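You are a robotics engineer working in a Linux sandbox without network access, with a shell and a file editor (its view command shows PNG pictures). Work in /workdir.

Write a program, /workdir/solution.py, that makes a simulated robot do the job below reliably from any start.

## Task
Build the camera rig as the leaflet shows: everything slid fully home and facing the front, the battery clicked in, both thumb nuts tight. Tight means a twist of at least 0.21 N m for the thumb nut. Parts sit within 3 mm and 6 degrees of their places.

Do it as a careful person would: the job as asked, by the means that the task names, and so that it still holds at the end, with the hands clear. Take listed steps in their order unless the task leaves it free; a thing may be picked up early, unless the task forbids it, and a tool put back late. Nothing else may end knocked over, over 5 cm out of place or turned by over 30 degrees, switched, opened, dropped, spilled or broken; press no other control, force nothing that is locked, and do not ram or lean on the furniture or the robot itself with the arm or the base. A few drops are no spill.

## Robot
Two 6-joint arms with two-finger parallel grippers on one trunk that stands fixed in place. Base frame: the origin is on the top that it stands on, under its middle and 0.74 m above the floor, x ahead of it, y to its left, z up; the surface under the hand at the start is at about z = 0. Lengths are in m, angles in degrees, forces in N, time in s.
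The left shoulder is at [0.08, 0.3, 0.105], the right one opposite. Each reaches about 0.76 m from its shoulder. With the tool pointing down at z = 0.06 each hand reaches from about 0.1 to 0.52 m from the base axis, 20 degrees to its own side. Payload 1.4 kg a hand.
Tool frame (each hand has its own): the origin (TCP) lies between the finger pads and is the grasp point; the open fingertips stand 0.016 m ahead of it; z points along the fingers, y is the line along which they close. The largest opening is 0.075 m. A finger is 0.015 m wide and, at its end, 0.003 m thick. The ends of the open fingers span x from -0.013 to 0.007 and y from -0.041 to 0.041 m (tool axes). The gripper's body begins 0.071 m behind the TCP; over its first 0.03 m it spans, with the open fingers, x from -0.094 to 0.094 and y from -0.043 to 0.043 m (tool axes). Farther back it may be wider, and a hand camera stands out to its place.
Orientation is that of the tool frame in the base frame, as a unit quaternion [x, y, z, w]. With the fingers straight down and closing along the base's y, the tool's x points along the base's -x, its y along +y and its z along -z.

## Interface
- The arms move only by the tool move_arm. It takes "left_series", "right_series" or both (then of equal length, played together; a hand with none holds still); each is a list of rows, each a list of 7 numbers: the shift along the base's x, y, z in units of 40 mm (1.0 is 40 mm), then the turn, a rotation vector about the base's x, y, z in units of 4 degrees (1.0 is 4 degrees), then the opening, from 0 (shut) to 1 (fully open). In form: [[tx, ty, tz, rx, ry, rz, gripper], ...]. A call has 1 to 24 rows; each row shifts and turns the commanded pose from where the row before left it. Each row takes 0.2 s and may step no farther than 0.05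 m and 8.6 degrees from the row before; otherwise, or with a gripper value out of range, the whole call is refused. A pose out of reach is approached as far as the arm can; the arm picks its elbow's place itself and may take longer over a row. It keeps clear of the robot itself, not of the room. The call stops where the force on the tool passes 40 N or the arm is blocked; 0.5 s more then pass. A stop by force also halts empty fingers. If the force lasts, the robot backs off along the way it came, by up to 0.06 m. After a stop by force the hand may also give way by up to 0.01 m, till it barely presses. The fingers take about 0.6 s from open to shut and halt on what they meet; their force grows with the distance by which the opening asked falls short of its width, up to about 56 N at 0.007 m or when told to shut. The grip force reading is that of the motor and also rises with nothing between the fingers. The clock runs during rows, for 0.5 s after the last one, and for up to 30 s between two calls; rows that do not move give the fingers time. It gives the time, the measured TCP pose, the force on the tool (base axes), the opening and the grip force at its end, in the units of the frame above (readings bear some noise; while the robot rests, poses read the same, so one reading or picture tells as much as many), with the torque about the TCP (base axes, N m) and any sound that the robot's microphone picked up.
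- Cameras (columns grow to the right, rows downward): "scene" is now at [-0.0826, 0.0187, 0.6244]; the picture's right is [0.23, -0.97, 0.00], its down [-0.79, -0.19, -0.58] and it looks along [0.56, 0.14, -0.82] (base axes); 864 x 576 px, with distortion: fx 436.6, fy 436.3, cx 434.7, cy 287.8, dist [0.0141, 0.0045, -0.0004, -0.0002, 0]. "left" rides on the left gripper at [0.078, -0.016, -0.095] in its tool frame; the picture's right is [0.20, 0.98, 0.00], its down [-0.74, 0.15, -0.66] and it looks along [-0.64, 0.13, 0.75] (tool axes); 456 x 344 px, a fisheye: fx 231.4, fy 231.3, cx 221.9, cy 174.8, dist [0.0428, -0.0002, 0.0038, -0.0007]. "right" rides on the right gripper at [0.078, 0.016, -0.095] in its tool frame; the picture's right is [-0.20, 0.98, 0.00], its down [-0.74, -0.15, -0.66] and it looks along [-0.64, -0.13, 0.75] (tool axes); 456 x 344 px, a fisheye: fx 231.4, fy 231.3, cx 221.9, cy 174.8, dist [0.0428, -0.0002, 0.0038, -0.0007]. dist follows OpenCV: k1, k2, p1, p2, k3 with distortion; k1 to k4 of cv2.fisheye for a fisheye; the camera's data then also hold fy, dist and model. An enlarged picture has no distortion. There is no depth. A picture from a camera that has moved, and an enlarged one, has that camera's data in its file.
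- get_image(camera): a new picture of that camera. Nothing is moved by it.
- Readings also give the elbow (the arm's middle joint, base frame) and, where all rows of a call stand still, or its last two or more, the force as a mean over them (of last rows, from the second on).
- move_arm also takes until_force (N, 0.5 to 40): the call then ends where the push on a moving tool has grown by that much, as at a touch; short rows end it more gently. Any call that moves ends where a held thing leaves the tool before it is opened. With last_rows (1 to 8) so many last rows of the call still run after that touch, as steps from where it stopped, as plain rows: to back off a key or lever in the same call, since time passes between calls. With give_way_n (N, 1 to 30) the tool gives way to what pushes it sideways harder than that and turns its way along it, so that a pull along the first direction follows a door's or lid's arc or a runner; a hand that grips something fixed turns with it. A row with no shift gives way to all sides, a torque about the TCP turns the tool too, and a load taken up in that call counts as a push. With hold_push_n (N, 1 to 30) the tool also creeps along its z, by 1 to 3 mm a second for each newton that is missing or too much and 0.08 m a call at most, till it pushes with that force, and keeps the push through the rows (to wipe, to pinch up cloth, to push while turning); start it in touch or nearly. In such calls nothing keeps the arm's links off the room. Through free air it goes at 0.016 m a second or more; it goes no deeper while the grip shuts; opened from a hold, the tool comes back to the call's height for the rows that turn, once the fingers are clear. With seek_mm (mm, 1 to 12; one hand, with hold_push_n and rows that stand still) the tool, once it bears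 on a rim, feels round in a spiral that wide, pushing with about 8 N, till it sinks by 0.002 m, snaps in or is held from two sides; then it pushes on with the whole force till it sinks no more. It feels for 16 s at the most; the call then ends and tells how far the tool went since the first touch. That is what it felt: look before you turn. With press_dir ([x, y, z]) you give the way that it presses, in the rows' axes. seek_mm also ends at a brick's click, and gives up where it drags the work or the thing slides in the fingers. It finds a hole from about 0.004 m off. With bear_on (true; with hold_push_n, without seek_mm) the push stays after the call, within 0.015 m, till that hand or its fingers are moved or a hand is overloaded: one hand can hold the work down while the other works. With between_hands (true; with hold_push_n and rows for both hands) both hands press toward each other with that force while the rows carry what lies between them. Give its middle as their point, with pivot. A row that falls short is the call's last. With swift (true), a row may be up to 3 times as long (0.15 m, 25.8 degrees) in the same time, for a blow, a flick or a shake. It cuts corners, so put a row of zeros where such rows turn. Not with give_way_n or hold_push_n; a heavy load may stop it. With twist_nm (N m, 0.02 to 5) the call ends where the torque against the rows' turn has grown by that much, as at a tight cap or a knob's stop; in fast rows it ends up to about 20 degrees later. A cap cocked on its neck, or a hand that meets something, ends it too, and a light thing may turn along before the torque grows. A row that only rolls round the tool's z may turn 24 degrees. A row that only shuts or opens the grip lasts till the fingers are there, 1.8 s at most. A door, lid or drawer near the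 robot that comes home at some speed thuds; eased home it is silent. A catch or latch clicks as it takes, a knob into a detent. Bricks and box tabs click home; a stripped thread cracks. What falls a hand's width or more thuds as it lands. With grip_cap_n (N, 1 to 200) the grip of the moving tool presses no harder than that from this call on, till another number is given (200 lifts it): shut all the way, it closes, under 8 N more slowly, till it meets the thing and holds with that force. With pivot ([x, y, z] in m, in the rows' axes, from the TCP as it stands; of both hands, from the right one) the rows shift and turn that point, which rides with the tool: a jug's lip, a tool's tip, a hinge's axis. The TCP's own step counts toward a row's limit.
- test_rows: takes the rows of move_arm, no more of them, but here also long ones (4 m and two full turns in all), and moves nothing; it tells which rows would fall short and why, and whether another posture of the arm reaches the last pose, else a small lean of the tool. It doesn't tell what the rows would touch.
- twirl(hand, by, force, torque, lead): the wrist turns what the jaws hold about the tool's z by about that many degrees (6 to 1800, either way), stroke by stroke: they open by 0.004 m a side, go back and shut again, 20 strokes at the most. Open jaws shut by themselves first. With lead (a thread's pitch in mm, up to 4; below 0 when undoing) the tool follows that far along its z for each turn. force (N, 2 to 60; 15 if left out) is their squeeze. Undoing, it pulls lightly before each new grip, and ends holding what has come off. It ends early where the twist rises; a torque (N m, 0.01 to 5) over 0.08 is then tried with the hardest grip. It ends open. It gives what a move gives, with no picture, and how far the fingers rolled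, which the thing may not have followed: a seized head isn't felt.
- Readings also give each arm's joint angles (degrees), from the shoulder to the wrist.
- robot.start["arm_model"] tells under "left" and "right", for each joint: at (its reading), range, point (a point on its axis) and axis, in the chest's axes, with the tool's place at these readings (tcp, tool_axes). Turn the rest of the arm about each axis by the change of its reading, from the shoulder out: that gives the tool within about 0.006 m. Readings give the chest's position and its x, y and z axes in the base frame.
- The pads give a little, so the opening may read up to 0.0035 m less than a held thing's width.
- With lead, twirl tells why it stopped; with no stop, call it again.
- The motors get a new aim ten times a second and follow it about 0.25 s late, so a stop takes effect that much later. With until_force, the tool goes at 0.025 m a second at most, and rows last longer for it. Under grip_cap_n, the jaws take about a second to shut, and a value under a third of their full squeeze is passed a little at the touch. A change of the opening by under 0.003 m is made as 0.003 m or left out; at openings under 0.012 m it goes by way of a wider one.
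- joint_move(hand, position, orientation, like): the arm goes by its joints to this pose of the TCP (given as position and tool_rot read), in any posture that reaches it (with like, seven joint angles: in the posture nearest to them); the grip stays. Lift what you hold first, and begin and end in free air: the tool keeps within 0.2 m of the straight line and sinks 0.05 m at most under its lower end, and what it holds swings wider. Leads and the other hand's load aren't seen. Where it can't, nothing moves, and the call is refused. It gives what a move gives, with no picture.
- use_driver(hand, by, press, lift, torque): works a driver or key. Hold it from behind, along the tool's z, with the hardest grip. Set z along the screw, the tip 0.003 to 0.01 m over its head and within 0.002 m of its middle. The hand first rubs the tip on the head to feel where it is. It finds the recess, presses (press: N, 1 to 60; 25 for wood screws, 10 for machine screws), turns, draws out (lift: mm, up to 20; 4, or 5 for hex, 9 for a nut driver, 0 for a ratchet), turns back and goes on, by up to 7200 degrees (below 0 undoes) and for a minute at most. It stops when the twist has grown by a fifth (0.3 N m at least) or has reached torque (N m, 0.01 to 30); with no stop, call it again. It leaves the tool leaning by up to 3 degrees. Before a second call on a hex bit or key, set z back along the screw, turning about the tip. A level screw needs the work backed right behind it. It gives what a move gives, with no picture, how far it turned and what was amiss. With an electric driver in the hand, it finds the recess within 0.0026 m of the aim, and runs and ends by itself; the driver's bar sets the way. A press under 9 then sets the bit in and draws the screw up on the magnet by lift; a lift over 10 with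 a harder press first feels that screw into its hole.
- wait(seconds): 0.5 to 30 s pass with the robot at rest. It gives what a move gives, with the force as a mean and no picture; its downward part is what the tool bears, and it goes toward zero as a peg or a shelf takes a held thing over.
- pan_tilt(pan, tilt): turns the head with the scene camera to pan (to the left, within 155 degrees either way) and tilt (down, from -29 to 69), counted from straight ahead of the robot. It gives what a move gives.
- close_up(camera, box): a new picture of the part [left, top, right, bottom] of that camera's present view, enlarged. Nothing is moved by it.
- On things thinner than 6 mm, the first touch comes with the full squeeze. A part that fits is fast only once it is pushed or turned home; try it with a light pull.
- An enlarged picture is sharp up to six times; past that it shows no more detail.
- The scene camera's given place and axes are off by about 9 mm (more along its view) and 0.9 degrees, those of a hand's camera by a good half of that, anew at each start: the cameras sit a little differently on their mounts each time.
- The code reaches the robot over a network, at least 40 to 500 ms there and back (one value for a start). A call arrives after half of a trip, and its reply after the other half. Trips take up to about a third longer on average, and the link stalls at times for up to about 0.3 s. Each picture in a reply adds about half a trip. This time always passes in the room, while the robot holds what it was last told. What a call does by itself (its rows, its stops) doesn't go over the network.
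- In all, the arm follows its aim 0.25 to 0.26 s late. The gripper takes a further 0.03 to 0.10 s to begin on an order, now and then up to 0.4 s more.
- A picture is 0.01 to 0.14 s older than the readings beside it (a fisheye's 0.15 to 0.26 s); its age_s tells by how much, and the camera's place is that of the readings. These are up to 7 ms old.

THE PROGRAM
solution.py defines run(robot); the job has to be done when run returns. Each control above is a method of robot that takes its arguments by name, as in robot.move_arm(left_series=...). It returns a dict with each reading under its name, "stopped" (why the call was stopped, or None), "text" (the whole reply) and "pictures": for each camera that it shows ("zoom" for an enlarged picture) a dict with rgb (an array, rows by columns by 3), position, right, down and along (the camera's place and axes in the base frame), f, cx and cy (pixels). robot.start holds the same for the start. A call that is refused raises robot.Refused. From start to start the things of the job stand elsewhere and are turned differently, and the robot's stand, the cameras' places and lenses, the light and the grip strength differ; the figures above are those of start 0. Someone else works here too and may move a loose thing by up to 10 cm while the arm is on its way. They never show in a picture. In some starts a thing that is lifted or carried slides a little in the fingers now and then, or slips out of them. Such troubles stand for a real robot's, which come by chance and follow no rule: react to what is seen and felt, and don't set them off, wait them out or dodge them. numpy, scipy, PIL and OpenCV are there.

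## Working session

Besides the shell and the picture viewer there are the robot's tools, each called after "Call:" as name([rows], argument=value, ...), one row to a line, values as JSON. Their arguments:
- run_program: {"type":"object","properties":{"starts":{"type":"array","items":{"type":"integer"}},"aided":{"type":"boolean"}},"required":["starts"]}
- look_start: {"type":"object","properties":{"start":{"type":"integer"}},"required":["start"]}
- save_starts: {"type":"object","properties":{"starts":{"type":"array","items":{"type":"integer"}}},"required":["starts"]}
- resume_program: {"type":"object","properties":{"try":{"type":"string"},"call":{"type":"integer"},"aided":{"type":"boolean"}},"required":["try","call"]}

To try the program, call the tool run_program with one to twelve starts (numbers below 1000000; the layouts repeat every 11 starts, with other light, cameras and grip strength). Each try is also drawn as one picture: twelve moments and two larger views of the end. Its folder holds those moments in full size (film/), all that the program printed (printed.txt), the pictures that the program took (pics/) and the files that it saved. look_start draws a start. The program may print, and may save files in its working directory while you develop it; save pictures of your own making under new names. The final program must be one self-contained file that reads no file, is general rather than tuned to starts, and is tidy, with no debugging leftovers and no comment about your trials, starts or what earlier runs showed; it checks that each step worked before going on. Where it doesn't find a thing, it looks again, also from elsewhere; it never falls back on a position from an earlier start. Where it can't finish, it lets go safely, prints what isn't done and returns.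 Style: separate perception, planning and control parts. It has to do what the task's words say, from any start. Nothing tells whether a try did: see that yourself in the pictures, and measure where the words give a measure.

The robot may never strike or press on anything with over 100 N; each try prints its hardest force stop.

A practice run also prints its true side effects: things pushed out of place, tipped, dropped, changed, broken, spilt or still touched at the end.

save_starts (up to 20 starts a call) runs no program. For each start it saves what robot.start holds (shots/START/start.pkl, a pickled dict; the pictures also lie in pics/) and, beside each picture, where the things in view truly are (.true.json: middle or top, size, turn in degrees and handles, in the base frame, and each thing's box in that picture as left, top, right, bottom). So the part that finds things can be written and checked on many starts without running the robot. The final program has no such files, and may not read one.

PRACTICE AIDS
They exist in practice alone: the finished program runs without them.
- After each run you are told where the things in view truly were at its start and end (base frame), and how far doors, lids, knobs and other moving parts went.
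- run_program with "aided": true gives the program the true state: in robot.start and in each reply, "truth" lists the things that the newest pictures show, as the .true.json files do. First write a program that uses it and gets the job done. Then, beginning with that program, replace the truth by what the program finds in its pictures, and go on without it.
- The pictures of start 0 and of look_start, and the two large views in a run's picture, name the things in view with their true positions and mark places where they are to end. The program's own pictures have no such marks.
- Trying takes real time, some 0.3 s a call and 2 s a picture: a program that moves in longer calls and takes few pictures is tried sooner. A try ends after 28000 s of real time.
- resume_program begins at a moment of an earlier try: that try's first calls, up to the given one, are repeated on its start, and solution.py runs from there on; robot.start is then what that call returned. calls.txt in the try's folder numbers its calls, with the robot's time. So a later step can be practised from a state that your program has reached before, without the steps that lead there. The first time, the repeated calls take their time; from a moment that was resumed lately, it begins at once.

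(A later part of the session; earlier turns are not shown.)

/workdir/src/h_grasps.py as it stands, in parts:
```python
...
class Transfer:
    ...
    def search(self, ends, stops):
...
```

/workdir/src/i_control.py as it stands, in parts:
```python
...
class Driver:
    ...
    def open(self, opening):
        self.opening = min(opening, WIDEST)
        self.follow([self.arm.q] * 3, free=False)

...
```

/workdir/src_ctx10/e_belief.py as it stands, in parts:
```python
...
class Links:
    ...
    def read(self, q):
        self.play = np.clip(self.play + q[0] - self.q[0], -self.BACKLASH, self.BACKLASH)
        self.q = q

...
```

```bash
cd /workdir; cat runs/070_start105/log.txt | sed -E 's/ +/ /g' | cut -c1-170 | head -90; ls runs/070_start105 | head -80; cat dev/hooks.py
```

```text
835 ===== windshield cpu 0 13:04:29
835 plan_leg windshield l(0, -2, 15.5)10deg cost 5.6 put [ 0.15 -0.07]
838 see l windshield 1.18 289mm [-0.6 2.3 0.3 0.2 0.1 -0.3] 
838 see l holder 1.09 410mm [-0.2 -0.8 1.2 -0.3 0.0 -0.0] 
838 overlook True
840 see l windshield 1.15 329mm [-0.6 1.1 3.4 -0.1 0.1 -0.3] 
842 see l windshield 1.14 351mm [0.2 0.8 1.0 -0.1 0.0 0.0] 
843 reach [0.3 -0.6 0.7 0.0 0.2 0.1]
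844 cradle 29.5 -> 30.8
844 seize 30.8/31 0.1
846 see l windshield 1.11 329mm [-0.6 1.7 -29.1 0.4 -0.0 0.0] WIDE
846 check_load [4.6 0.4 -27.6 0.0 0.0 -0.0]
849 see l windshield 0.15 324mm [0.1 0.1 -0.1 -0.2 -0.0 -0.2] BAD
850 see s windshield 0.21 331mm [0.9 0.8 -0.5 -0.1 -0.0 0.1] BAD
850 TROUBLE the windshield does not lie in the fingers as it should
850 ===== windshield cpu 4 13:04:54
851 TROUBLE the windshield has slipped
854 go_to_lookout 40 left [0.11 0.12 0.19]
855 see l holder 0.90 554mm [-0.7 -0.4 0.5 -0.1 0.0 -0.1] 
855 see l stand 0.86 823mm [-0.1 -0.1 -0.3 0.1 -0.1 0.0] 
856 recall windshield False
857 trials l windshield [ g0.63 f1.14 e15] [ g0.63 f0.66 e0]
857 accept windshield cert 15 [0.1 0.15 0.02]
857 search left missing [] cpu 7
862 go_to_lookout 26 right [0.2 0.09 0.22]
863 see r holder 0.93 256mm [-0.3 -1.4 0.1 -0.4 0.0 0.1] 
864 see r windshield 0.98 201mm [-1.5 -0.6 -1.4 0.3 0.2 -0.1] 
864 bear_out windshield ok
864 see r stand 0.80 1249mm [-0.1 -2.2 -2.3 -0.2 -0.2 -0.1] 
864 plan_leg windshield l(0, -2, 15.5)33deg cost 5.6 seat
871 see l windshield 1.14 206mm [0.4 1.6 -0.2 -0.4 0.0 0.4] 
871 see l holder 1.03 431mm [0.8 -0.9 1.7 -0.4 0.2 0.1] 
871 overlook True
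872 text: left hand out of reach, approached as far as the arm can: row 9 (row 9: the arm would meet the robot's body; short by 0.005 m and 1.0 degrees)
873 see l windshield 1.10 183mm [-0.3 -1.1 -0.9 0.3 0.0 0.2] 
874 text: left hand out of reach, approached as far as the arm can: row 2 (row 2: the arm would meet the robot's body; short by 0.005 m and 0.0 degrees)
874 TROUBLE the left arm has met something
874 ===== windshield cpu 13 13:05:44
875 text: left hand out of reach, approached as far as the arm can: row 1 (row 1: the arm would meet the robot's body; short by 0.008 m and 0.0 degrees)
875 plan_leg windshield l(0, -2, 15.5)34deg cost 5.7 seat
877 see l windshield 1.13 210mm [0.7 1.2 -0.2 -0.3 0.0 0.2] 
877 see l holder 1.09 428mm [0.6 -0.1 0.7 -0.2 0.3 0.5] 
877 overlook True
878 text: left hand out of reach, approached as far as the arm can: row 11 (row 11: the arm would meet the robot's body; short by 0.003 m and 1.0 degrees)
879 see l windshield 1.11 186mm [-0.6 -0.7 -0.4 0.2 0.0 0.0] 
880 text: left hand out of reach, approached as far as the arm can: row 1 (row 1: the arm would meet the robot's body; short by 0.009 m and 1.0 degrees)
880 TROUBLE the left arm has met something
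880 ===== windshield cpu 14 13:05:52
881 plan_leg windshield l(0, -2, 15.5)10deg cost 6.1 put [ 0.15 -0.07]
884 see l windshield 1.18 294mm [1.2 1.6 0.1 -0.1 0.1 -0.2] 
884 see l holder 1.09 462mm [-0.6 -0.6 1.2 -0.3 0.2 0.0] 
884 overlook True
886 see l windshield 1.15 350mm [0.3 0.8 -0.5 0.3 0.1 -0.2] 
888 see l windshield 1.18 347mm [-0.4 0.6 0.3 0.1 0.0 -0.2] 
889 reach [1.1 -0.8 -0.4 0.2 0.2 0.4]
890 cradle 29.5 -> 30.0
890 seize 30.0/31 0.6
892 see l windshield 0.15 343mm [-0.1 -1.9 -0.6 -3.1 0.0 0.2] BAD
893 see s windshield 0.00 12mm [0.0 0.0 0.0 0.0 -0.0 0.0] few
893 TROUBLE the windshield does not lie in the fingers as it should
893 ===== windshield cpu 16 13:06:08
893 FINISHED ['camera', 'battery', 'hood', 'left grip', 'right grip', 'top bar', 'left nut', 'right nut', 'light', 'microphone', 'filter'] cpu 16 13:06:08
calls.txt
dump0838.pkl
dump0840.pkl
dump0842.pkl
dump0846.pkl
dump0849.pkl
dump0850.pkl
dump0864.pkl
dump0871.pkl
dump0873.pkl
dump0877.pkl
dump0879.pkl
dump0884.pkl
dump0886.pkl
dump0888.pkl
dump0892.pkl
film
film.png
follow.pkl
log.txt
ov0838.jpg
ov0840.jpg
ov0842.jpg
ov0846.jpg
ov0849.jpg
ov0850.jpg
ov0855.jpg
ov0857.jpg
ov0863.jpg
ov0864.jpg
ov0871.jpg
ov0873.jpg
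ov0877.jpg
ov0879.jpg
ov0884.jpg
ov0886.jpg
ov0888.jpg
ov0892.jpg
ov0893.jpg
pics
printed.txt
solution.py


# ---- development hooks ----
import pickle, io, os, sys, time, json
np.set_printoptions(precision=2, suppress=True, linewidth=200)
class Counted:
    def __init__(s, robot, n=0): s.r = robot; s.n = n; s.start = robot.start; s.Refused = robot.Refused; s.truth = {}; s.last = None
    def __getattr__(s, name):
        f = getattr(s.r, name)
        def g(**k):
            r = f(**k); s.n += 1; s.last = r
            if r.get('truth'): s.truth = r['truth']
            if name != 'close_up' and name != 'get_image':
                t = r.get('text', '')
                extra = [l for l in t.split('\n') if any(w in l.lower() for w in ('sound', 'heard', 'click', 'thud', 'slip', 'short'))]
                if extra: say('   text:', ' | '.join(extra)[:300])
            return r
        return g
ROBOT = None
LOG = open('log.txt', 'w')
def fmt(a):
    if isinstance(a, np.ndarray) and a.shape == (6,): return '[' + ' '.join(f'{v:.1f}' for v in a / spread_of(1, 1)) + ']'
    if isinstance(a, (float, np.floating)): return f'{a:.4g}'
    return str(a)
def say(*a): LOG.write(f'{ROBOT.n if ROBOT else 0} ' + ' '.join(map(fmt, a)) + '\n'); LOG.flush()
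def spy(cls, name, after):
    f = getattr(cls, name) if isinstance(cls, type) else globals()[name]
    def g(*a, **k):
        r = f(*a, **k); t = after(r, *a, **k)
        if t is not None: say(f'  {name}', *t)
        return r
    if isinstance(cls, type): setattr(cls, name, g)
    else: globals()[name] = g
def mis(s):
    a, b, c = s.misfit(); return f'short {a/MM:.1f} beside {b/MM:.1f} turn {c/DEG:.1f}'
def frc(s): return np.round(s.host.pose()[:3, :3].T @ s.driver.force, 0)
def tiperr(s): return np.round((apply(s.body.pose_in(s.host), s.tips) - apply(s.joint.at(0), s.tips)) / MM, 1).tolist()
for _c in (Fitting, Shoeing): spy(_c, 'goes_in', lambda r, s, a: (a, r, tiperr(s), frc(s), f'w {s.arm.width/MM:.1f}'))
spy(Fitting, 'approach', lambda r, s: (tiperr(s), 'doubt', np.sqrt(np.diag(s.body.doubt(s.host)))))
spy(Fitting, 'wiggle', lambda r, s, *a: (float(a[0]), mis(s), frc(s), f'w {s.arm.width/MM:.1f}'))
spy(Fitting, 'slide_to', lambda r, s, *a: ('   ', mis(s), frc(s)))
spy(Fitting, 'advance', lambda r, s: (mis(s),))
spy(Sleeving, 'sight', lambda r, s, c: (s.joint.name, r, mis(s), f'askew {s.askew()/MM:.1f}'))
spy(Fitting, 'sight', lambda r, s, c: (s.joint.name, r, mis(s)))
spy(Fitting, 'has_shifted', lambda r, s: (r,) if r else None)
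spy(Fitting, 'regrasp', lambda r, s, *a: (mis(s), f'w {s.arm.width/MM:.1f}'))
spy(Screwing, 'twist', lambda r, s, a: (f'{r:.2f} h {s.short()/MM:.1f} w {s.arm.width/MM:.1f}',))
spy(Driver, 'home_in', lambda r, s, g, o, m, *t: (f'{m()/MM:.2f}',))
spy(Handler, 'reach', lambda r, s, b, h, *a: (pose_twist(inv(b.pose() @ h.tool()) @ h.arm.tool.pose()),))
spy(Handler, 'seize', lambda r, s, b, h, *a: None if b.joint else (f'{h.arm.width/MM:.1f}/{h.grasp.pinch.width}', ROBOT.last[h.arm.hand + '_grasp_force']))
spy(Handler, 'check_load', lambda r, s, a: (pose_twist(inv(a.load.grasp.pads()) @ inv(a.load.local) @ pose(a.load.grasp.pinch.contact())),))
def describe(leg):
    if leg is None: return 'NONE'
    T = leg.body.pose() @ leg.pick.tool()
    return f"{leg.body.kind} {leg.pick.arm.hand[0]}{leg.pick.grasp.pinch.centre}{'S'*leg.pick.grasp.skewed}{np.arccos(-T[2,2])/DEG:.0f}deg cost {leg.cost:.1f} " + ('PASS' if leg.taker else 'seat' if leg.goal is None else f'put {leg.goal[:2,3].round(2)}')
spy(None, 'plan_leg', lambda r, *a: (describe(r),))
spy(None, 'plan_stroke', lambda r, *a: (r and (r[0].hand, round(np.arccos(-r[1].tool[2, 2]) / DEG), 6 * len(r[2]) - 6),))
_learn = Driver.learn
def _l(s, start):
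    with open('follow.pkl', 'ab') as f: pickle.dump(dict(hand=s.arm.hand, start=start, q=s.arm.q, miss=s.command - s.lean * s.friction - s.bearing(s.arm.q) - s.arm.q, lean=s.lean.copy(), friction=s.friction.copy(), load=s.arm.load and s.arm.load.kind), f)
    _learn(s, start)
Driver.learn = _l
_send = Driver.send
def _sd(s, commands, **o):
    c0 = s.command
    try: _send(s, commands, **o)
    except Trouble as t:
        if 'stopped' in str(t): say('   SEND from', np.round(c0 / DEG).tolist(), 'to', np.round(commands[-1] / DEG).tolist(), len(commands), 'at', np.round(s.arm.q / DEG).tolist(), s.force)
        raise
Driver.send = _sd
_tr = Trouble.__init__
def _t(s, *a): _tr(s, *a); say('TROUBLE', *a)
Trouble.__init__ = _t
SHARED = {**{'M' + k: v for k, v in MODELS.items()}, **{'H' + k: v for k, v in HANDLINGS.items()}}
class P(pickle.Pickler):
    def persistent_id(s, o):
        if isinstance(o, Counted): return 'robot'
        if isinstance(o, type) and globals().get(o.__name__) is o and o.__module__ == World.__module__: return 'C' + o.__name__
        if isinstance(o, (Model, Handling)): return next(k for k, v in SHARED.items() if v is o)
class U(pickle.Unpickler):
    def persistent_load(s, k): return ROBOT if k == 'robot' else globals()[k[1:]] if k[0] == 'C' else SHARED[k]
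Scout.__getstate__ = lambda s: {k: v for k, v in s.__dict__.items() if k != 'start'}
Finder.__getstate__ = lambda s: {**s.__dict__, 'patterns': {}}
def _gs(s): return {**s.__dict__, 'rgb': None, 'ov': None, '_levels': []}
View.__getstate__ = _gs
def save(state, tag):
    with open(f'state_{tag.replace(" ", "_")}.pkl', 'wb') as f: pickle.dump(ROBOT.n, f); P(f).dump(state)
    say('SAVED', tag)
def load(path):
    with open(path, 'rb') as f: ROBOT.n = pickle.load(f); return U(f).load()
_init = Sighting.__init__
SHOTS = [0]
def _sight(s, world, view, camera, frame, pieces, leeway=0.0):
    _init(s, world, view, camera, frame, pieces, leeway)
    s.view, s.name = view, getattr(frame, 'kind', 'tool')
    if s.length > 0 and CFG.get('draw', 1):
        cams, poses = s.fit.place(s.fit.x); s.px = Edges(view, cams[0], s.fit.models, poses, s.fit.wanted, 3, 1500).pixels
Sighting.__init__ = _sight
def _seen(s, w, view, camera, body, tell=True):
    if s.length > 0 and CFG.get('draw', 1):
        if not hasattr(view, 'ov'): view.ov = (255 * (view.rgb[:, :, ::-1] / 255.) ** .6).astype('u1').copy(); view.n = ROBOT.n
        for x, y in np.rint(s.px).astype(int):
            if 0 <= y < view.ov.shape[0] and 0 <= x < view.ov.shape[1]: view.ov[y, x] = (255, 0, 255) if s.good else (0, 255, 255)
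        cv2.imwrite(f'ov{view.n:04d}.jpg', view.ov, [1, 88])
    if s.length > 0 and tell: say('     see', camera.name[0], s.name, f'{s.score:.2f} {s.length*1e3:.0f}mm', s.fit.x, 'WIDE' * (np.ndim(s.leeway) > 0) + ('' if s.good else ' BAD' if s.shown else ' few'))
spy(World, 'best_sighting', _seen)
def _dump(s, w, view, camera, body):
    if body.kind == CFG.get('dump') and s.shown:
        with open(f'dump{ROBOT.n:04d}.pkl', 'wb') as f: pickle.dump(ROBOT.n, f); P(f).dump((w, view, camera, body, cv2.imencode('.jpg', view.rgb, [1, 97])[1]))
spy(World, 'best_sighting', _dump)
spy(Finder, 'bear_out', lambda r, s, c, b: (b.kind, 'lost' if b.astray else 'ok' if b.found_from is None else 'open'))
def kind_of(n): return {'leaflet': 'easel'}.get(n.split()[-1], n.split()[-1])
def layout_of(robot):
    tr = robot.start['truth']; tr = tr['things'] if isinstance(tr, dict) else tr
    st = next(t for t in tr if 'stand' in t['name'])
    lay = min(LAYOUTS.values(), key=lambda l: np.linalg.norm(np.array(l[0]['centre']) - st['centre']))
    out = []
    for t in lay:
        n = kind_of(t['name']); T = flat_pose(*t['centre'][:2], t['yaw'] * DEG, .005 if n == 'filter' else 0)
        out.append((n, T @ rest(n, LYING) if t['tilt'] else T))
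    return out
def truth_world(robot, w=None):
    w = w or World(robot)
    for n, T in layout_of(robot):
        b = next(b for b in w.missing() if b.kind == n); suppose(b, b.model, None, T, 1.5, 1, True); b.astray = False; b.certainty = 99; w.on_table.append(T[:2, 3])
    return w
TRUE = []
def off(kind, T):
    if not TRUE: return ''
    k = kind.replace('filled_', ''); m = MODELS[k]
    U = min((U for n, U in TRUE if n == k), key=lambda U: np.linalg.norm(apply(U, m.centre) - apply(T, m.centre)))
    d = np.linalg.norm(apply(U, m.centre) - apply(T, m.centre)) / MM; a = min(pose_gap(T @ S, U)[1] for S in symmetries_of(k)) / DEG
    return f'{"T" if d < 20 and a < 12 else "R" if d < 20 else "F"}{d:.0f}/{a:.0f}'
def _trials(r, s, body, view, camera, centre):
    if CFG.get('draw', 1) and r:
        best = max(r, key=lambda t: t.evidence).sighting; best.name = body.kind; _seen(best, s.world, view, camera, body, False)
    return (camera.name[0], body.kind, ' '.join(f'[{off(body.kind, t.guess.pose)} g{t.guess.score:.2f} f{t.sighting.score:.2f} e{t.evidence:.0f}]' for t in r))
spy(Finder, 'trials', _trials)
spy(Finder, 'accept', lambda r, s, t, rv: (t.body.kind, off(t.body.kind, t.body.pose()), f'cert {t.body.certainty:.0f}', t.body.centre()))
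spy(Finder, 'recall', lambda r, s, c, b: (b.kind, not b.astray))
spy(Finder, 'search', lambda r, s, c, *a: (c.name, 'missing', [b.kind for b in s.world.missing()], f'cpu {time.process_time():.0f}'))
spy(World, 'lose', lambda r, s, b: (b.kind,))
spy(Scout, 'go_to_lookout', lambda r, s, l: (len(l), r and r.hand, r and r.tool.pose()[:3, 3]))
spy(Scout, 'overlook', lambda r, s, b, h: (r,))
spy(Scout, 'calibrate', lambda r, s, a: (a.hand, np.round(a.links.errors[:6] / DEG, 1).tolist()))
import traceback
_persist = Job.persist
def _p(s, action, attempts):
    def act():
        try: action()
        except Trouble: raise
        except Exception: say('CRASH', traceback.format_exc()); raise
    return _persist(s, act, attempts)
Job.persist = _p
def truth_of(body):
    tr = ROBOT.truth; tr = tr['things'] if isinstance(tr, dict) else tr
    c = [t for t in tr if kind_of(t['name']) == body.kind]
    return min(c, key=lambda t: np.linalg.norm(body.centre() - t['centre'])) if c else None
JOB = []
def presave(cls, name):
    f = getattr(cls, name)
    def g(s, *a):
        if JOB: save(JOB[0], f'{name}{ROBOT.n}')
        return f(s, *a)
    setattr(cls, name, g)
presave(Latching, 'click'); presave(Screwing, 'tighten')
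spy(Driver, 'bear_down', lambda r, s, f, p: (s.arm.hand, f, (s.arm.q / DEG).round().tolist(), s.heard))
def peek(s):
    if not CFG.get('peek'): return ''
    ROBOT.get_image(camera=s.arm.hand)
    out = []
    for b in (s.body, s.host):
        t = truth_of(b); out.append(None if t is None else (np.round(np.array(t['centre']) * 1e3, 1).tolist(), t.get('yaw')))
    return f'TRUE {out} belief {(s.body.centre() * 1e3).round(1)}'
spy(Fitting, 'push', lambda r, s, *a: (peek(s),) if CFG.get('peek') else None)
spy(Sleeving, 'move_in', lambda r, s, *a: (tiperr(s), frc(s), f'w {s.arm.width/MM:.1f}'))
spy(Sleeving, 'study', lambda r, s, *a: (tiperr(s), np.sqrt(np.diag(s.body.doubt(s.host)))[:3] ))
spy(Driver, 'cradle', lambda r, s, o: (f'{o/MM:.1f} -> {s.arm.width/MM:.1f}',))
```

```bash
cd /workdir; python3 dev/sh.py '070*' 330 842 846 888 892 893; cat dev/sh.py | head -30
```

```text
import sys,cv2,glob,numpy as np
run=glob.glob('runs/'+sys.argv[1])[0]; ims=[]; H=int(sys.argv[2])
allf=sorted(glob.glob(run+'/ov*.jpg')); fs=[]
for a in sys.argv[3:]:
    if a.startswith('-'): fs+=allf[int(a):]
    elif '-' in a: lo,hi=map(int,a.split('-')); fs+=[f for f in allf if lo<=int(f[-8:-4])<=hi]
    else: fs.append(run+'/ov%04d.jpg'%int(a))
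for f in fs:
    im=cv2.imread(f); s=H/im.shape[0]; im=cv2.resize(im,None,fx=s,fy=s,interpolation=cv2.INTER_AREA if s<1 else cv2.INTER_CUBIC)[:H]
    cv2.putText(im,f[-8:-4],(2,14),0,.5,(0,255,0),1); ims.append(im)
rows=[[]]
for im in ims:
    if sum(i.shape[1] for i in rows[-1])+im.shape[1]>1400 and rows[-1]: rows.append([])
    rows[-1].append(im)
rows=[np.hstack(r) for r in rows]; W=max(r.shape[1] for r in rows)
cv2.imwrite('out/a.png',np.vstack([np.pad(r,((0,0),(0,W-r.shape[1]),(0,0))) for r in rows]))
```

View /workdir/out/a.png

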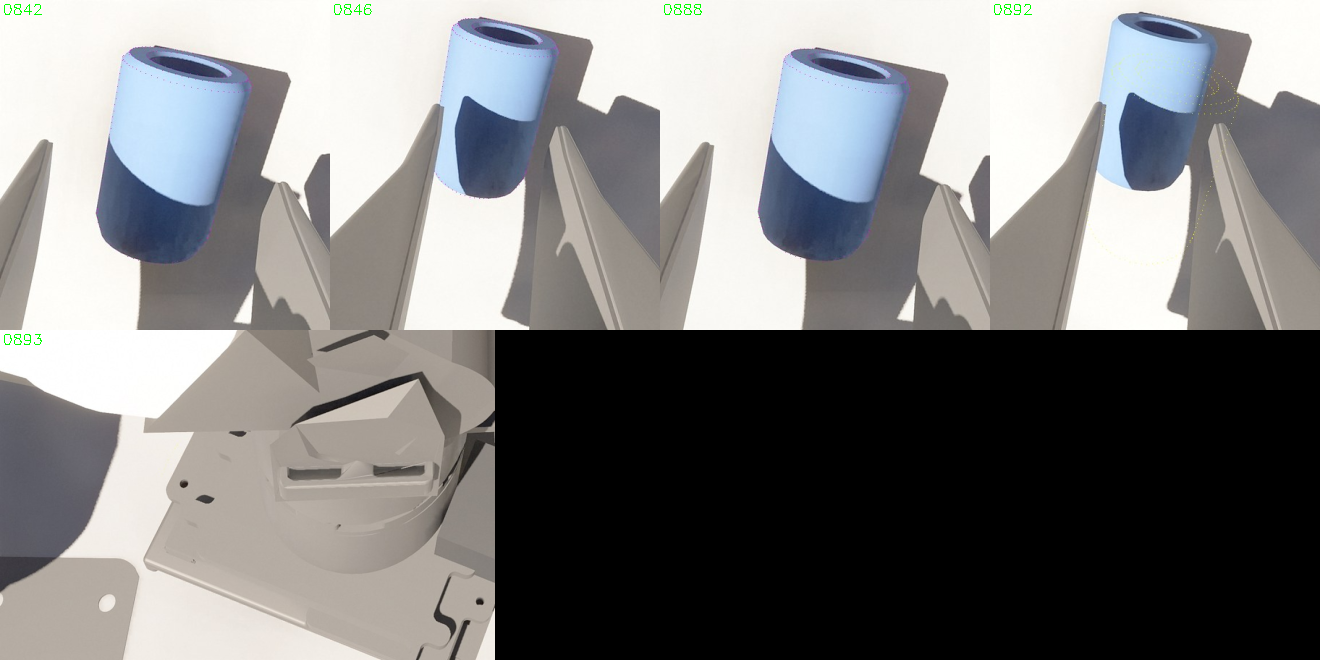

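```bash
cd /workdir; for r in 063 067 068 069; do for d in runs/${r}_*; do echo == $d; grep -E "plan_leg|cradle|seize|move_in|TROUBLE|check_load|HOLD|FINISHED" $d/log.txt | sed -E 's/ +/ /g' | cut -c1-130 | head -24; done; done; cat dev/m16.py; cat dev/m17.py
```

```text
== runs/063_start104
832 plan_leg windshield r(0, -2, 15.5)5deg cost 5.7 seat
845 seize 22.8/31 9.1
847 check_load [-0.4 -0.2 -2.1 -0.1 -0.3 0.5]
850 check_load [-0.5 -0.2 -2.0 0.1 -0.2 0.4]
869 check_load [1.6 -0.2 -3.5 0.3 -3.0 0.2]
880 TROUBLE the windshield has slipped
881 TROUBLE the windshield has slipped
894 plan_leg windshield l(0, -2, 15.5)25deg cost 5.3 put [ 0.13 -0.1 ]
902 seize 23.0/31 13.8
904 check_load [2.0 0.1 1.7 -0.0 0.1 -0.0]
907 check_load [2.2 0.1 1.5 0.0 0.1 -0.1]
917 plan_leg windshield r(0, -2, 15.5)35deg cost 1.9 seat
931 seize 24.1/31 7.2
933 check_load [1.4 -0.2 0.5 -0.4 -0.5 0.4]
938 check_load [1.4 -0.1 0.6 -0.1 -0.5 0.3]
977 FINISHED ['camera', 'battery', 'hood', 'left grip', 'right grip', 'top bar', 'left nut', 'right nut', 'light', 'microphone', '
== runs/067_start104
832 plan_leg windshield r(0, -2, 15.5)5deg cost 5.7 seat
849 cradle 29.8 -> 30.6
849 seize 30.6/31 0.2
851 check_load [-0.5 -0.2 0.7 0.0 -0.3 0.2]
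854 check_load [-0.7 -0.2 0.8 -0.0 -0.3 0.1]
870 move_in [[-0.6, -28.3, 0.3]] [ 3. -4. -1.] w 30.6
903 FINISHED ['camera', 'battery', 'hood', 'left grip', 'right grip', 'top bar', 'left nut', 'right nut', 'light', 'microphone', '
== runs/068_start105
835 plan_leg windshield l(0, -2, 15.5)10deg cost 5.6 put [ 0.15 -0.07]
848 cradle 29.8 -> 31.2
848 seize 31.2/31 0
850 check_load [4.5 0.4 -25.6 0.0 0.6 0.2]
854 TROUBLE the windshield does not lie in the fingers as it should
855 TROUBLE the windshield has slipped
868 plan_leg windshield l(0, -2, 15.5)33deg cost 5.6 seat
878 TROUBLE the left arm has met something
879 plan_leg windshield l(0, -2, 15.5)33deg cost 5.5 seat
884 TROUBLE the left arm has met something
885 plan_leg windshield l(0, -2, 15.5)10deg cost 5.8 put [ 0.15 -0.07]
900 cradle 29.8 -> 28.5
900 seize 28.5/31 1.5
902 check_load [1.5 0.1 -3.3 -0.0 -0.7 0.0]
905 check_load [1.5 0.2 -3.2 0.0 -0.8 0.0]
913 plan_leg windshield r(0, -2, 15.5)10deg cost 3.0 seat
926 cradle 29.8 -> 30.0
926 seize 30.0/31 1.9
928 check_load [-0.2 -0.2 2.6 -0.0 0.0 0.2]
932 check_load [-0.3 -0.2 2.2 0.0 0.1 0.0]
945 move_in [[0.6, -29.4, -0.8]] [-1. -2. -1.] w 30.0
969 FINISHED ['camera', 'battery', 'hood', 'left grip', 'right grip', 'top bar', 'left nut', 'right nut', 'light', 'microphone', '
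== runs/069_start104
== runs/069_start105
== runs/069_start3
def run(robot):
    global ROBOT
    ROBOT = Counted(robot)
    job = load('/workdir/runs/' + CFG['state']); JOB.append(job)
    w, h = job.world, job.handler
    body = w.the('windshield')
    Grasp.fills = lambda s, o: True
    _s = Driver.send
    def send(s, c, **o):
        try: _s(s, c, **o)
        except Trouble: pass
    Driver.send = send
    def rep(t, look=True):
        g = ROBOT.last.get(arm.hand + '_grasp_force'); good = None
        if look: good = w.look_at(arm.camera, body).good
        say(t, f'w {arm.width/MM:.1f} g {g}', good, pose_twist(inv(body.grasp.pads()) @ inv(body.local) @ pose(body.grasp.pinch.contact())))
        return good
    for steps in CFG['trials']:
        say('TRIAL', steps)
        leg = plan_leg(w, body, JOINTS[-1], w.the('microphone'))
        hold = leg.pick; arm = hold.arm
        if not job.scout.overlook(body, hold): job.scout.find_missing(4); continue
        d = job.drivers.use(arm)
        h.reach(body, hold, h.opening_for(body, hold))
        goal = body.pose()
        def grip(v):
            if v < 0: d.shut(-v)
            else: d.opening = v * MM; d.carry_on(np.zeros((3, 6)))
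        grip(steps[0]); h.take(body, hold); rep('table')
        d.withdraw(0.012 * Z); ok = rep('up')
        for v in steps[1:]:
            if v == 'shake':
                d.withdraw(0.03 * Z); d.withdraw(0.05 * X); d.withdraw(-0.05 * X); d.withdraw(-0.03 * Z)
            elif v == 'turn':
                d.withdraw(-0.013 * Z); T = arm.tool.pose(); P = body.grasp.pads()
                c = pose(body.grasp.pinch.contact())
                for a in (10, 20, 0):
                    d.press(d.line(T @ c @ turn(Y, -a * DEG) @ inv(c), 4 * MM), -4 * Z, body.grasp.pinch.contact()); rep(f'turn {a}')
                d.relax(); d.withdraw(0.012 * Z)
            else: grip(v)
            ok = rep(f'step {v}')
        d.withdraw(-0.012 * Z); h.open_hand(arm, None); h.back_off(arm)
        body.loosen(spread_of(3, 3), body.level_axes()); body.expect(None, goal, spread_of([50, 50, 0.2], [0.2, 0.2, 50]), body.level_axes())
        w.look_at(arm.camera, body)
def run(robot):
    global ROBOT
    ROBOT = Counted(robot)
    for hand in ('left', 'right'):
        def go(ws, **o):
            r = ROBOT.move_arm(**{hand + '_series': [[0] * 6 + [w / 75] for w in ws]}, **o); return round(r[hand + '_gripper_width'] * 1e3, 1)
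        for cap in (200, 30):
            for name, seq in (('jump', [29.6] * 3), ('two', [33] * 3 + [29.6] * 3), ('ramp', [45, 41, 37, 33, 29.6, 29.6])):
                out = []
                for k in range(4):
                    go([55 - 2 * k] * 2, grip_cap_n=cap); a = go(seq); b = go([29.6] * 3); out.append((a, b))
                say(hand, cap, name, out)
```

```bash
cd /workdir; cat > dev/sz.py <<'E'
import re,glob,sys,collections
for d in sorted(glob.glob('runs/04[3-9]_*')+glob.glob('runs/05[0-2]_*')):
    try: L=open(d+'/log.txt').read().split('\n')
    except: continue
    cur=None; out=collections.defaultdict(list)
    for l in L:
        m=re.search(r'plan_leg (\w+) ([lr])',l)
        if m: cur=m.groups()
        m=re.search(r'seize ([\d.]+)/([\d.]+)',l)
        if m and cur and cur[0]!='windshield': out[cur[1]].append(f'{cur[0][:3]}{float(m[1])-float(m[2]):.1f}')
    if sum(map(len,out.values()))>5: print(d[5:],{k:' '.join(v) for k,v in out.items()})
E
python3 dev/sz.py
```

```text
046_start104 {'l': 'cam-1.1 bat-0.7 hoo-0.7 gri-0.7 gri-0.7 bar-0.5 bar-0.4 nut-1.6 nut-1.6 lig-0.4 lig-0.2 mic-1.2 mic-1.4 fil-0.7'}
046_start105 {'l': 'cam-0.9 bat-0.9 hoo-0.6 hoo-0.6 gri-0.1 gri-0.5 bar-0.6 nut-1.5 nut-2.3 lig-0.3 mic-1.3 fil-1.0', 'r': 'lig-0.7'}
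046_start107 {'r': 'cam-1.0 bat-0.8 bat-0.8 hoo-0.8 gri-0.2 gri-0.6 bar-0.4 nut-1.8 nut-2.0 lig-1.0 lig-0.4 mic-1.4 fil-0.8', 'l': 'hoo-0.8'}
```

```bash
cd /workdir; cat src/f_world.py; sed -n 1,227p src/e_belief.py
```

```text
# =====================================================================================
# Perception: the arms, the cameras and the things, kept up to date by looking
# =====================================================================================

WIDEST = 0.075
BERTH = 0.02
NOWHERE = shift(z=-2)
INVENTORY = ("stand", "easel", "holder", "filter", "camera", "battery", "hood", "grip", "grip", "bar", "nut", "nut",
             "light", "microphone", "windshield")


def tool_reading(reply, hand):
    return pose(reply[hand + "_position"], Rotation.from_quat(reply[hand + "_tool_rot"]).as_matrix())


class Camera(Frame):
    """A camera on its mount; `wide` is a full picture of it, which tells its lens."""

    def __init__(self, belief, name, parent, local, deviations, wide):
        super().__init__(belief, parent, local, deviations)
        self.name, self.wide = name, wide

    def pixels(self, points):
        return self.wide.project(apply(inv(self.pose()), points))

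    def sees(self, point, border=10):
        return apply(inv(self.pose()), point)[2] > 0.03 and bool(self.wide.shows(self.pixels(point), border))

    def window(self, centre, radius):
        """The box in the full picture round a ball, or None if that takes about the whole picture."""
        size = self.wide.size
        pixels = self.pixels(centre + radius * np.vstack([self.pose()[:3, :2].T, -self.pose()[:3, :2].T]))
        shape = size / size[1] if self.name == "scene" else np.ones(2)
        half = max((np.ptp(pixels, axis=0) / shape).max(), size[1] / 7) * shape / 2
        if half[1] > 0.42 * size[1]:
            return None
        middle = np.clip((pixels.min(0) + pixels.max(0)) / 2, half + 1, size - half - 1)
        return [int(round(v)) for v in (*(middle - half), *(middle + half))]


class Arm:
    """What is known of one arm. Its readings place the TCP best in the middle of its field, pointing down."""

    ZEROED_AT = np.array([0, 25, 75, 80, 0, 0]) * DEG

    def __init__(self, belief, hand, start):
        self.hand, self.kinematics = hand, Kinematics(hand, start["arm_model"][hand])
        reading = tool_reading(start, hand)
        self.q, self.width, self.load = self.kinematics.solve(reading)[0], start[hand + "_gripper_width"], None
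        self.links = Links(belief, self.kinematics, self.ZEROED_AT)
        self.tool = Slack(belief, self.links)
        self.tool.expect(None, self.kinematics.tool(self.ZEROED_AT), spread_of(2.5, 90))
        self.links.read(self.q)
        wide = View(start["pictures"][hand], hand)
        self.camera = Camera(belief, hand, self.tool, inv(reading) @ wide.given, spread_of(np.array([4, 4, 7]), 0.35), wide)

    def read(self, reply):
        q = self.kinematics.measure(reply[self.hand + "_joint angles"], tool_reading(reply, self.hand))
        self.tool.fade(stride(self.q, q))
        self.links.read(q)
        self.q, self.width = q, reply[self.hand + "_gripper_width"]
        if self.load is not None:
            self.load.pressed_to = self.width

    def true_tool(self, q):
        """Where the tool truly is at these readings."""
        return self.links.footing() @ self.kinematics.tool(q + self.links.bends(q)) @ self.tool.local

    def posture_for(self, T, rough=False):
        """The readings at which the tool truly has this pose, and their room to the joints' ends."""
        q, room = self.kinematics.solve(inv(self.links.footing()) @ T @ inv(self.tool.local))
        q = q - (self.links.errors[:6] if rough else self.links.bends(q))
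        return q, np.minimum(room, np.minimum(q - self.kinematics.low, self.kinematics.high - q).min(-1))

    def tool_for(self, T):
        """The tool's pose that gives the load this pose."""
        return T @ inv(self.load.local)

    def folded(self, swing=110):
        """The posture in which the arm is drawn in, swung so many degrees to its own side."""
        return np.array([-self.kinematics.sign * swing, -25, 100, 75, 0, 0]) * DEG

    def hand_pieces(self, width):
        """Fingers and palm in the tool's axes."""
        return [(finger, shift(y=side * width / 2)) for side, finger in zip(SIDES, FINGERS)] + [(PALMS[self.hand], np.eye(4))]

    def link_piece(self, q, berth=0.0):
        rods = [Drum(a / MM, b / MM, (radius + berth) / MM, WHITE, drawn=False)
                for (a, b), radius in zip(self.kinematics.limbs(q), Kinematics.LIMB_RADII)]
        return Model(rods), inv(self.kinematics.tool(q))

    def fingers(self):
        return self.hand_pieces(self.width)[:2]

    def pieces(self, berth=0.0):
        return self.hand_pieces(self.width) + [self.link_piece(self.q, berth)]


class Sighting:
    """How well a frame's models fit one picture, and what that tells of its pose."""

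    def __init__(self, world, view, camera, frame, pieces, leeway=0.0):
        self.camera, self.seen = camera, frame.pose_in(camera)
        belief, eye = world.belief, camera.pose()
        corners = np.vstack([apply(local, model.corners) for model, local in pieces])
        centre, radius = corners.mean(0), np.linalg.norm(np.ptp(corners, axis=0)) / 2
        self.floor, self.leeway = scatter(spread_of(0.3, 0.3 * MM / radius / DEG), pose(centre)), leeway
        slopes = frame.slopes(camera)
        prior = slopes @ belief.covariance @ slopes.T + self.floor + leeway
        follow = belief.covariance @ slopes.T @ np.linalg.inv(prior)
        stray = 2.5 * math.sqrt(np.trace(prior[:3, :3]))
        others = [(other.pose(), other.slopes(None) @ follow, parts)
                  for other, parts in world.in_line(camera, frame, apply(frame.pose(), centre), radius + stray)]
        eye_follows = camera.slopes(None) @ follow

        def place(x):
            moved = eye @ twist_pose(eye_follows @ x)
            own = moved @ self.seen @ twist_pose(x)
            poses = [own @ local for _, local in pieces]
            for T, follows, parts in others:
                T = T @ twist_pose(follows @ x)
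                poses += [T @ local for _, local in parts]
            return [moved], poses

        models = [model for model, _ in pieces + [part for *_, parts in others for part in parts]]
        fit = Fit([view], models, range(len(pieces)), place, prior).run(searches=1 + (stray > 3 * MM) + (stray > 0.02))
        self.fit, self.score, self.length = fit, fit.score, sum(fit.length.values())
        self.shown = self.length > min(0.03, 1.5 * radius)
        self.good = self.shown and self.score > 0.5
        self.evidence = (self.score - 0.65) * self.length / (6 * MM)
        sharpness = np.linalg.inv(fit.covariance)
        self.information, self.pull = sharpness - fit.prior, sharpness @ fit.x

    def beats(self, other):
        """Whether this fit, which had more leeway, is clearly the better one."""
        return self.good and self.score > max(0.7, other.score + 0.06 + 0.008 / self.length) and self.length > 0.6 * other.length

    def believe(self, frame):
        frame.belief.covariance[frame.slots, frame.slots] += self.leeway
        blur = np.linalg.inv(np.eye(6) + self.information @ self.floor)
        frame.belief.update(frame, self.camera, self.seen, blur @ self.information, blur @ self.pull)


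class World:
    """Everything on the table."""

    def __init__(self, robot):
        self.robot, self.belief, self.setbacks = robot, Belief(), 0
        self.arms = [Arm(self.belief, hand, robot.start) for hand in HANDS]
        self.bodies = [Body(self.belief, kind, NOWHERE, np.zeros(6)) for kind in INVENTORY]
        self.on_table, self.mistakes = [arm.kinematics.base[:2] for arm in self.arms], []
        wide = View(robot.start["pictures"]["scene"], "scene")
        self.neck = Frame(self.belief, None, wide.given, spread_of(0.3, 0.04))
        self.scene = Camera(self.belief, "scene", self.neck, np.eye(4), spread_of(np.array([6, 6, 12]), 0.7), wide)
        self.plates = Body(self.belief, "plates", np.eye(4), spread_of(0.3, 0.03))

    @property
    def wall(self):
        """A plane just behind the easel, past which no arm goes."""
        easel = self.the("easel")
        T = easel.pose() if easel.was_seen() else flat_pose(0.8, 0, -math.pi / 2)
        return np.append(-T[:3, 1], T[:3, 1] @ T[:3, 3] + 0.2)

    def the(self, kind):
        return next(body for body in self.bodies if body.kind == kind)

    def known(self):
        return [body for body in self.bodies if not body.astray]

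    def missing(self):
        return [body for body in self.bodies if body.astray]

    def lose(self, body):
        """Marks a thing as missed, and forgets a place that was never borne out; the filter and its holder go together."""
        pair = self.the("filter"), self.the("holder")
        together = body in pair and not pair[0].tumbled and np.linalg.norm(pair[0].centre() - pair[1].centre()) < 0.04
        mistaken = (pair[1] if together else body).found_from is not None
        for missed in pair if together else [body]:
            missed.astray, missed.found_from = True, None
            if mistaken:
                self.mistakes.append((missed.kind, missed.centre()))
                missed.place(None, NOWHERE, np.zeros(6))

    def read(self, reply):
        for arm in self.arms:
            arm.read(reply)

    def loose(self):
        return [body for body in self.known() if body.kind in HANDLINGS and body.parent is None]

    def other(self, arm):
        return next(other for other in self.arms if other is not arm)

    def things(self, without=()):
        return [(POLE, np.eye(4))] + [(body.model, body.pose()) for body in self.bodies if body not in without]

    def obstacles(self, arm, without=()):
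        """Models and poses of all that an arm has to keep off."""
        other = self.other(arm)
        return self.things([arm.load, *without]) + [(model, other.tool.pose() @ local) for model, local in other.pieces(BERTH)]

    def obstacles_when_parked(self, arm, without):
        """The same once the other arm is folded away."""
        other = self.other(arm)
        model, local = other.link_piece(other.folded(), BERTH + 0.01)
        return self.things(without) + [(model, other.true_tool(other.folded()) @ local)]

    def family(self, body):
        """A thing and all that it is fitted on, from the stand up."""
        return (self.family(body.parent) if body.parent in self.bodies else []) + [body]

    def in_view(self, camera):
        """The frames, with their pieces, that a camera may show."""
        groups = [(body, body.pieces()) for body in self.known()]
        groups += [(self.plates, [(POLE, np.eye(4))])] * (camera is not self.scene)
        return groups + [(arm.tool, arm.fingers() if camera is arm.camera else arm.pieces()) for arm in self.arms]

    def screens(self, camera, without=None):
        """Models and poses of all that may hide something from a camera."""
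        return [(model, frame.pose() @ local) for frame, pieces in self.in_view(camera) if frame is not without
                for model, local in pieces]

    def in_line(self, camera, frame, centre, radius):
        """The frames, with their pieces, that a camera sees before or behind a ball."""
        eye = camera.pose()[:3, 3]

        def cone(point, size):
            return unit(point - eye), math.asin(min(1.0, size / np.linalg.norm(point - eye)))

        axis, angle = cone(centre, radius)
        for other, pieces in self.in_view(camera):
            cones = [cone(apply(other.pose() @ local, model.centre), model.radius) for model, local in pieces]
            near = [piece for piece, (way, width) in zip(pieces, cones)
                    if width > 1.5 or math.acos(np.clip(way @ axis, -1, 1)) < angle + width]
            if near and other is not frame:
                yield other, near

    def turn_head(self, pan, tilt):
        self.read(self.robot.pan_tilt(pan=float(np.clip(pan, -150, 150)), tilt=float(np.clip(tilt, -25, 68))))
        self.scene.wide = self.picture(self.scene)
        self.neck.place(None, self.scene.wide.given, spread_of(0.3, 0.04))
        return self.scene.wide

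    def face(self, point):
        way = point - self.scene.pose()[:3, 3]
        return self.turn_head(math.atan2(point[1], point[0]) / DEG, math.atan2(-way[2], math.hypot(*way[:2])) / DEG)

    def picture(self, camera, centre=None, radius=None):
        """A new picture: the full one, or a ball enlarged."""
        if camera is self.scene and centre is not None and not camera.sees(centre, 70):
            self.face(centre)
        window = None if centre is None else camera.window(centre, radius)
        if window is None:
            return View(self.robot.get_image(camera=camera.name)["pictures"][camera.name], camera.name)
        return View(self.robot.close_up(camera=camera.name, box=window)["pictures"]["zoom"], camera.name)

    def best_sighting(self, view, camera, body):
        """Fits a thing to a picture; where it does not fit well, it may have moved a little."""
        best = Sighting(self, view, camera, body, body.pieces())
        for factor, enough in ((1.0, 1.0 if body.grasp is None else 1.2), (6.0, 0.75)):
            if best.shown and best.score < enough:
                wider = Sighting(self, view, camera, body, body.pieces(), factor * body.play())
                best = wider if wider.beats(best) else best
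        return best

    def observe(self, view, camera, body):
        sighting = self.best_sighting(view, camera, body)
        if sighting.good:
            sighting.believe(body)
        return sighting

    def look(self, camera, bodies, centre=None, radius=None):
        """Takes one picture and refines these bodies by it, one after the other."""
        view = self.picture(camera, centre, radius)
        return {body: self.observe(view, camera, body) for body in bodies}

    def look_at(self, camera, body, along=()):
        stray = 2.5 * math.sqrt(np.linalg.eigvalsh(body.doubt(camera)[:3, :3])[-1])
        return self.look(camera, [body, *along], body.centre(), body.model.radius + stray + 8 * MM)[body]

    def find_mount(self, arm):
        """Learns where a hand's camera sits from the open fingers that it shows."""
        view = self.picture(arm.camera, apply(arm.tool.pose(), [-0.005, 0, 0]), 0.058)
        sighting = Sighting(self, view, arm.camera, arm.tool, arm.fingers())
        if sighting.good:
            sighting.believe(arm.tool)
        return sighting.good


# =====================================================================================
# Perception: one Kalman filter for the arms, the cameras and the things
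# =====================================================================================

def adjoint(T):
    """Takes a twist from the axes of a pose to the axes that the pose is given in."""
    x, y, z = T[:3, 3]
    A = np.zeros((6, 6))
    A[:3, :3] = A[3:, 3:] = T[:3, :3]
    A[:3, 3:] = np.array([[0, -z, y], [z, 0, -x], [-y, x, 0]]) @ T[:3, :3]
    return A


def scatter(deviations, axes):
    """The covariance of a frame's twist, from its deviations about some axes within the frame."""
    root = adjoint(axes) * deviations
    return root @ root.T


class Belief:
    """The joint covariance of the errors of all frames."""

    def __init__(self):
        self.owners, self.covariance = [], np.zeros((0, 0))

    def add(self, owner, deviations):
        first = len(self.covariance)
        self.owners.append(owner)
        self.covariance = np.pad(self.covariance, (0, len(deviations)))
        slots = slice(first, len(self.covariance))
        self.covariance[slots, slots] = np.diag(deviations ** 2)
        return slots

    def transform(self, slots, rows):
        """Makes some unknowns stand for the given combinations of all unknowns."""
        self.covariance[slots] = rows @ self.covariance
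        self.covariance[:, slots] = self.covariance @ rows.T

    def scale(self, slots, factor):
        self.covariance[slots] *= factor
        self.covariance[:, slots] *= factor

    def update(self, frame, origin, seen, information, pull):
        """Takes in a measurement of a frame's pose against an origin, as a twist from the pose `seen`."""
        total = np.zeros(len(self.covariance))
        for _ in range(2):
            slopes = frame.slopes(origin)
            across = self.covariance @ slopes.T
            gain = across @ np.linalg.inv(np.eye(6) + information @ slopes @ across)
            present = pose_twist(inv(seen) @ frame.pose_in(origin))
            step = gain @ (pull + information @ (slopes @ total - present)) - total
            for owner in self.owners:
                owner.nudge(step[owner.slots])
            total += step
        self.covariance = self.covariance - gain @ information @ across.T
        self.covariance = (self.covariance + self.covariance.T) / 2


class Frame:
    """A pose that is fixed to a parent (None: the table) and is known up to a small twist."""

    def __init__(self, belief, parent, local, deviations):
        self.belief, self.parent, self.local = belief, parent, local
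        self.slots = belief.add(self, deviations)

    def pose(self):
        return self.local if self.parent is None else self.parent.pose() @ self.local

    def pose_in(self, origin):
        return self.pose() if origin is None else inv(origin.pose()) @ self.pose()

    def twists(self):
        """How the frame moves, in base axes, with each unknown of the belief."""
        twists = np.zeros((6, len(self.belief.covariance))) if self.parent is None else self.parent.twists()
        twists[:, self.slots] += adjoint(self.pose())
        return twists

    def slopes(self, origin):
        """How the frame moves against an origin, in its own axes, with each unknown."""
        return adjoint(inv(self.pose())) @ (self.twists() - (0 if origin is None else origin.twists()))

    def doubt(self, origin):
        slopes = self.slopes(origin)
        return slopes @ self.belief.covariance @ slopes.T

    def nudge(self, step):
        self.local = self.local @ twist_pose(step)

    def attach(self, parent):
        """Lets the frame move with another parent from now on."""
        self.belief.transform(self.slots, self.slopes(parent))
        self.parent, self.local = parent, self.pose_in(parent)

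    def place(self, parent, local, deviations):
        """Forgets where the frame was."""
        self.parent, self.local = parent, local
        self.belief.scale(self.slots, 0.0)
        self.loosen(deviations)

    def relabel(self, symmetry):
        """Describes the same thing by axes that are turned by one of its symmetries."""
        rows = np.zeros((6, len(self.belief.covariance)))
        rows[:, self.slots] = adjoint(inv(symmetry))
        self.belief.transform(self.slots, rows)
        self.local = self.local @ symmetry

    def loosen(self, deviations, axes=np.eye(4)):
        """Allows for an unseen motion, given about some axes within the frame."""
        self.belief.covariance[self.slots, self.slots] += scatter(deviations, axes)

    def expect(self, origin, local, deviations, axes=np.eye(4)):
        """Takes in that the frame has about this pose against an origin."""
        root = adjoint(inv(axes)) / deviations[:, None]
        self.belief.update(self, origin, local, root.T @ root, np.zeros(6))


class Links:
    """The chain of an arm. Unknown are its footing, each joint's zero, and how each bends under its load."""

    MASSES = np.array([1.47, 0.98, 0.47, 0.4, 0.7])
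    BACKLASH = 0.12 * DEG

    def __init__(self, belief, kinematics, q):
        self.kinematics, self.q, self.play = kinematics, q, 0.0
        self.base = Frame(belief, None, pose(kinematics.base, rot(-0.8 * DEG * Y)),
                          spread_of([30, 15, 15], [0.35, 0.4, 0.15]))
        self.errors = DEG * np.array([0, 0.25, 0.35, 0, 0, 0, 0, 0.045, 0.02, 0.47, 1.2, 0])
        self.slots = belief.add(self, DEG * np.array([0.4, 0.4, 0.7, 2.5, 1.4, 2.5, 0, 0.02, 0.03, 0.2, 0.3, 0.4]))

    def read(self, q):
        self.play = np.clip(self.play + q[0] - self.q[0], -self.BACKLASH, self.BACKLASH)
        self.q = q

    def gravity(self, q):
        """The torque that the arm's own weight puts on each joint."""
        points, axes, T = self.kinematics.chain(q)
        hand = T[..., :3, 3] - 0.04 * T[..., :3, 0] - 0.1 * T[..., :3, 2]
        centres = np.concatenate([(points[..., 1:4, :] + points[..., 2:5, :]) / 2, points[..., 4:5, :], hand[..., None, :]], -2)
        carried = np.triu(np.ones((6, 6)))[:, 1:] * self.MASSES * 9.81
        moment = carried @ centres - carried.sum(1)[:, None] * points
        return moment[..., 0] * axes[..., 1] - moment[..., 1] * axes[..., 0]

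    def bends(self, q):
        """True joint angles less the read ones."""
        return self.errors[:6] + self.errors[6:] * self.gravity(q)

    def footing(self):
        return self.base.pose() @ pose(-self.kinematics.base)

    def true_angles(self):
        return self.q + self.bends(self.q) - self.play * np.eye(6)[0]

    def pose(self):
        return self.footing() @ self.kinematics.tool(self.true_angles())

    def twists(self):
        points, axes, _ = self.kinematics.chain(self.true_angles())
        joints = adjoint(self.footing()) @ np.hstack([np.cross(points, axes), axes]).T
        twists = self.base.twists()
        twists[:, self.slots] += np.hstack([joints, joints * self.gravity(self.q)])
        return twists

    def nudge(self, step):
        self.errors = self.errors + step


class Slack(Frame):
    """What the chain's model leaves out; it changes as the arm moves."""

    SIZE = spread_of(1.0, 0.3)

    def __init__(self, belief, links):
        super().__init__(belief, links, np.eye(4), self.SIZE)

    def fade(self, travel):
        keep = math.exp(-travel / 0.2 - min(travel / 0.05, 0.06))
        self.local = twist_pose(keep * pose_twist(self.local))
        self.belief.scale(self.slots, keep)
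        self.loosen(self.SIZE * math.sqrt(1 - keep ** 2))


class Body(Frame):
    """One of the things. `grasp` tells how it is held and `joint` where it has been fitted.

    A thing is `astray` till it is found, and `tumbled` if it may lie in any way.
    Its `certainty` is the evidence against its facing another way.
    `found_from` is the eye that found it, till a look from another side has borne that out.
    """

    def __init__(self, belief, kind, local, deviations):
        super().__init__(belief, None, local, deviations)
        self.kind, self.model = kind, MODELS[kind]
        self.grasp, self.pressed_to, self.joint, self.setbacks = None, 0.0, None, 0
        self.astray, self.tumbled, self.certainty, self.found_from = True, False, 0.0, None

    def relabel(self, symmetry):
        super().relabel(symmetry)
        if self.grasp is not None:
            self.grasp = self.grasp._replace(tool=inv(symmetry) @ self.grasp.tool)

    def centre(self):
        return apply(self.pose(), self.model.centre)

    def pieces(self):
        """The thing's shape; foam is as flat as the fingers press it."""
        if self.grasp is None or not self.grasp.pinch.soft:
            return [(self.model, np.eye(4))]
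        axes, share = pose(self.model.centre, self.grasp.tool[:3, :3]), (self.pressed_to + 0.6 * MM) / self.grasp.width()
        return [(self.model, axes @ np.diag([1, np.clip(share, 0.4, 1), 1, 1]) @ inv(axes))]

    def level_axes(self):
        """Axes at the thing's middle that lie like those of the base."""
        return pose(self.model.centre, self.pose()[:3, :3].T)

    def was_seen(self):
        return self.centre()[2] > -0.5

    def play(self):
        """How the thing may have moved unseen: in the fingers, on its host or on the table."""
        if self.grasp is not None:
            return scatter(spread_of([4, 0.1, 4], [0.2, 7, 0.2]), self.grasp.pads())
        if self.parent is not None:
            way = 0.0 if self.joint is None else np.abs(self.joint.way)
            return scatter(spread_of(1 + 3 * way, 1.5), pose(self.model.centre))
        return scatter(spread_of([4, 4, 0.05], [0.05, 0.05, 4]), self.level_axes())
```

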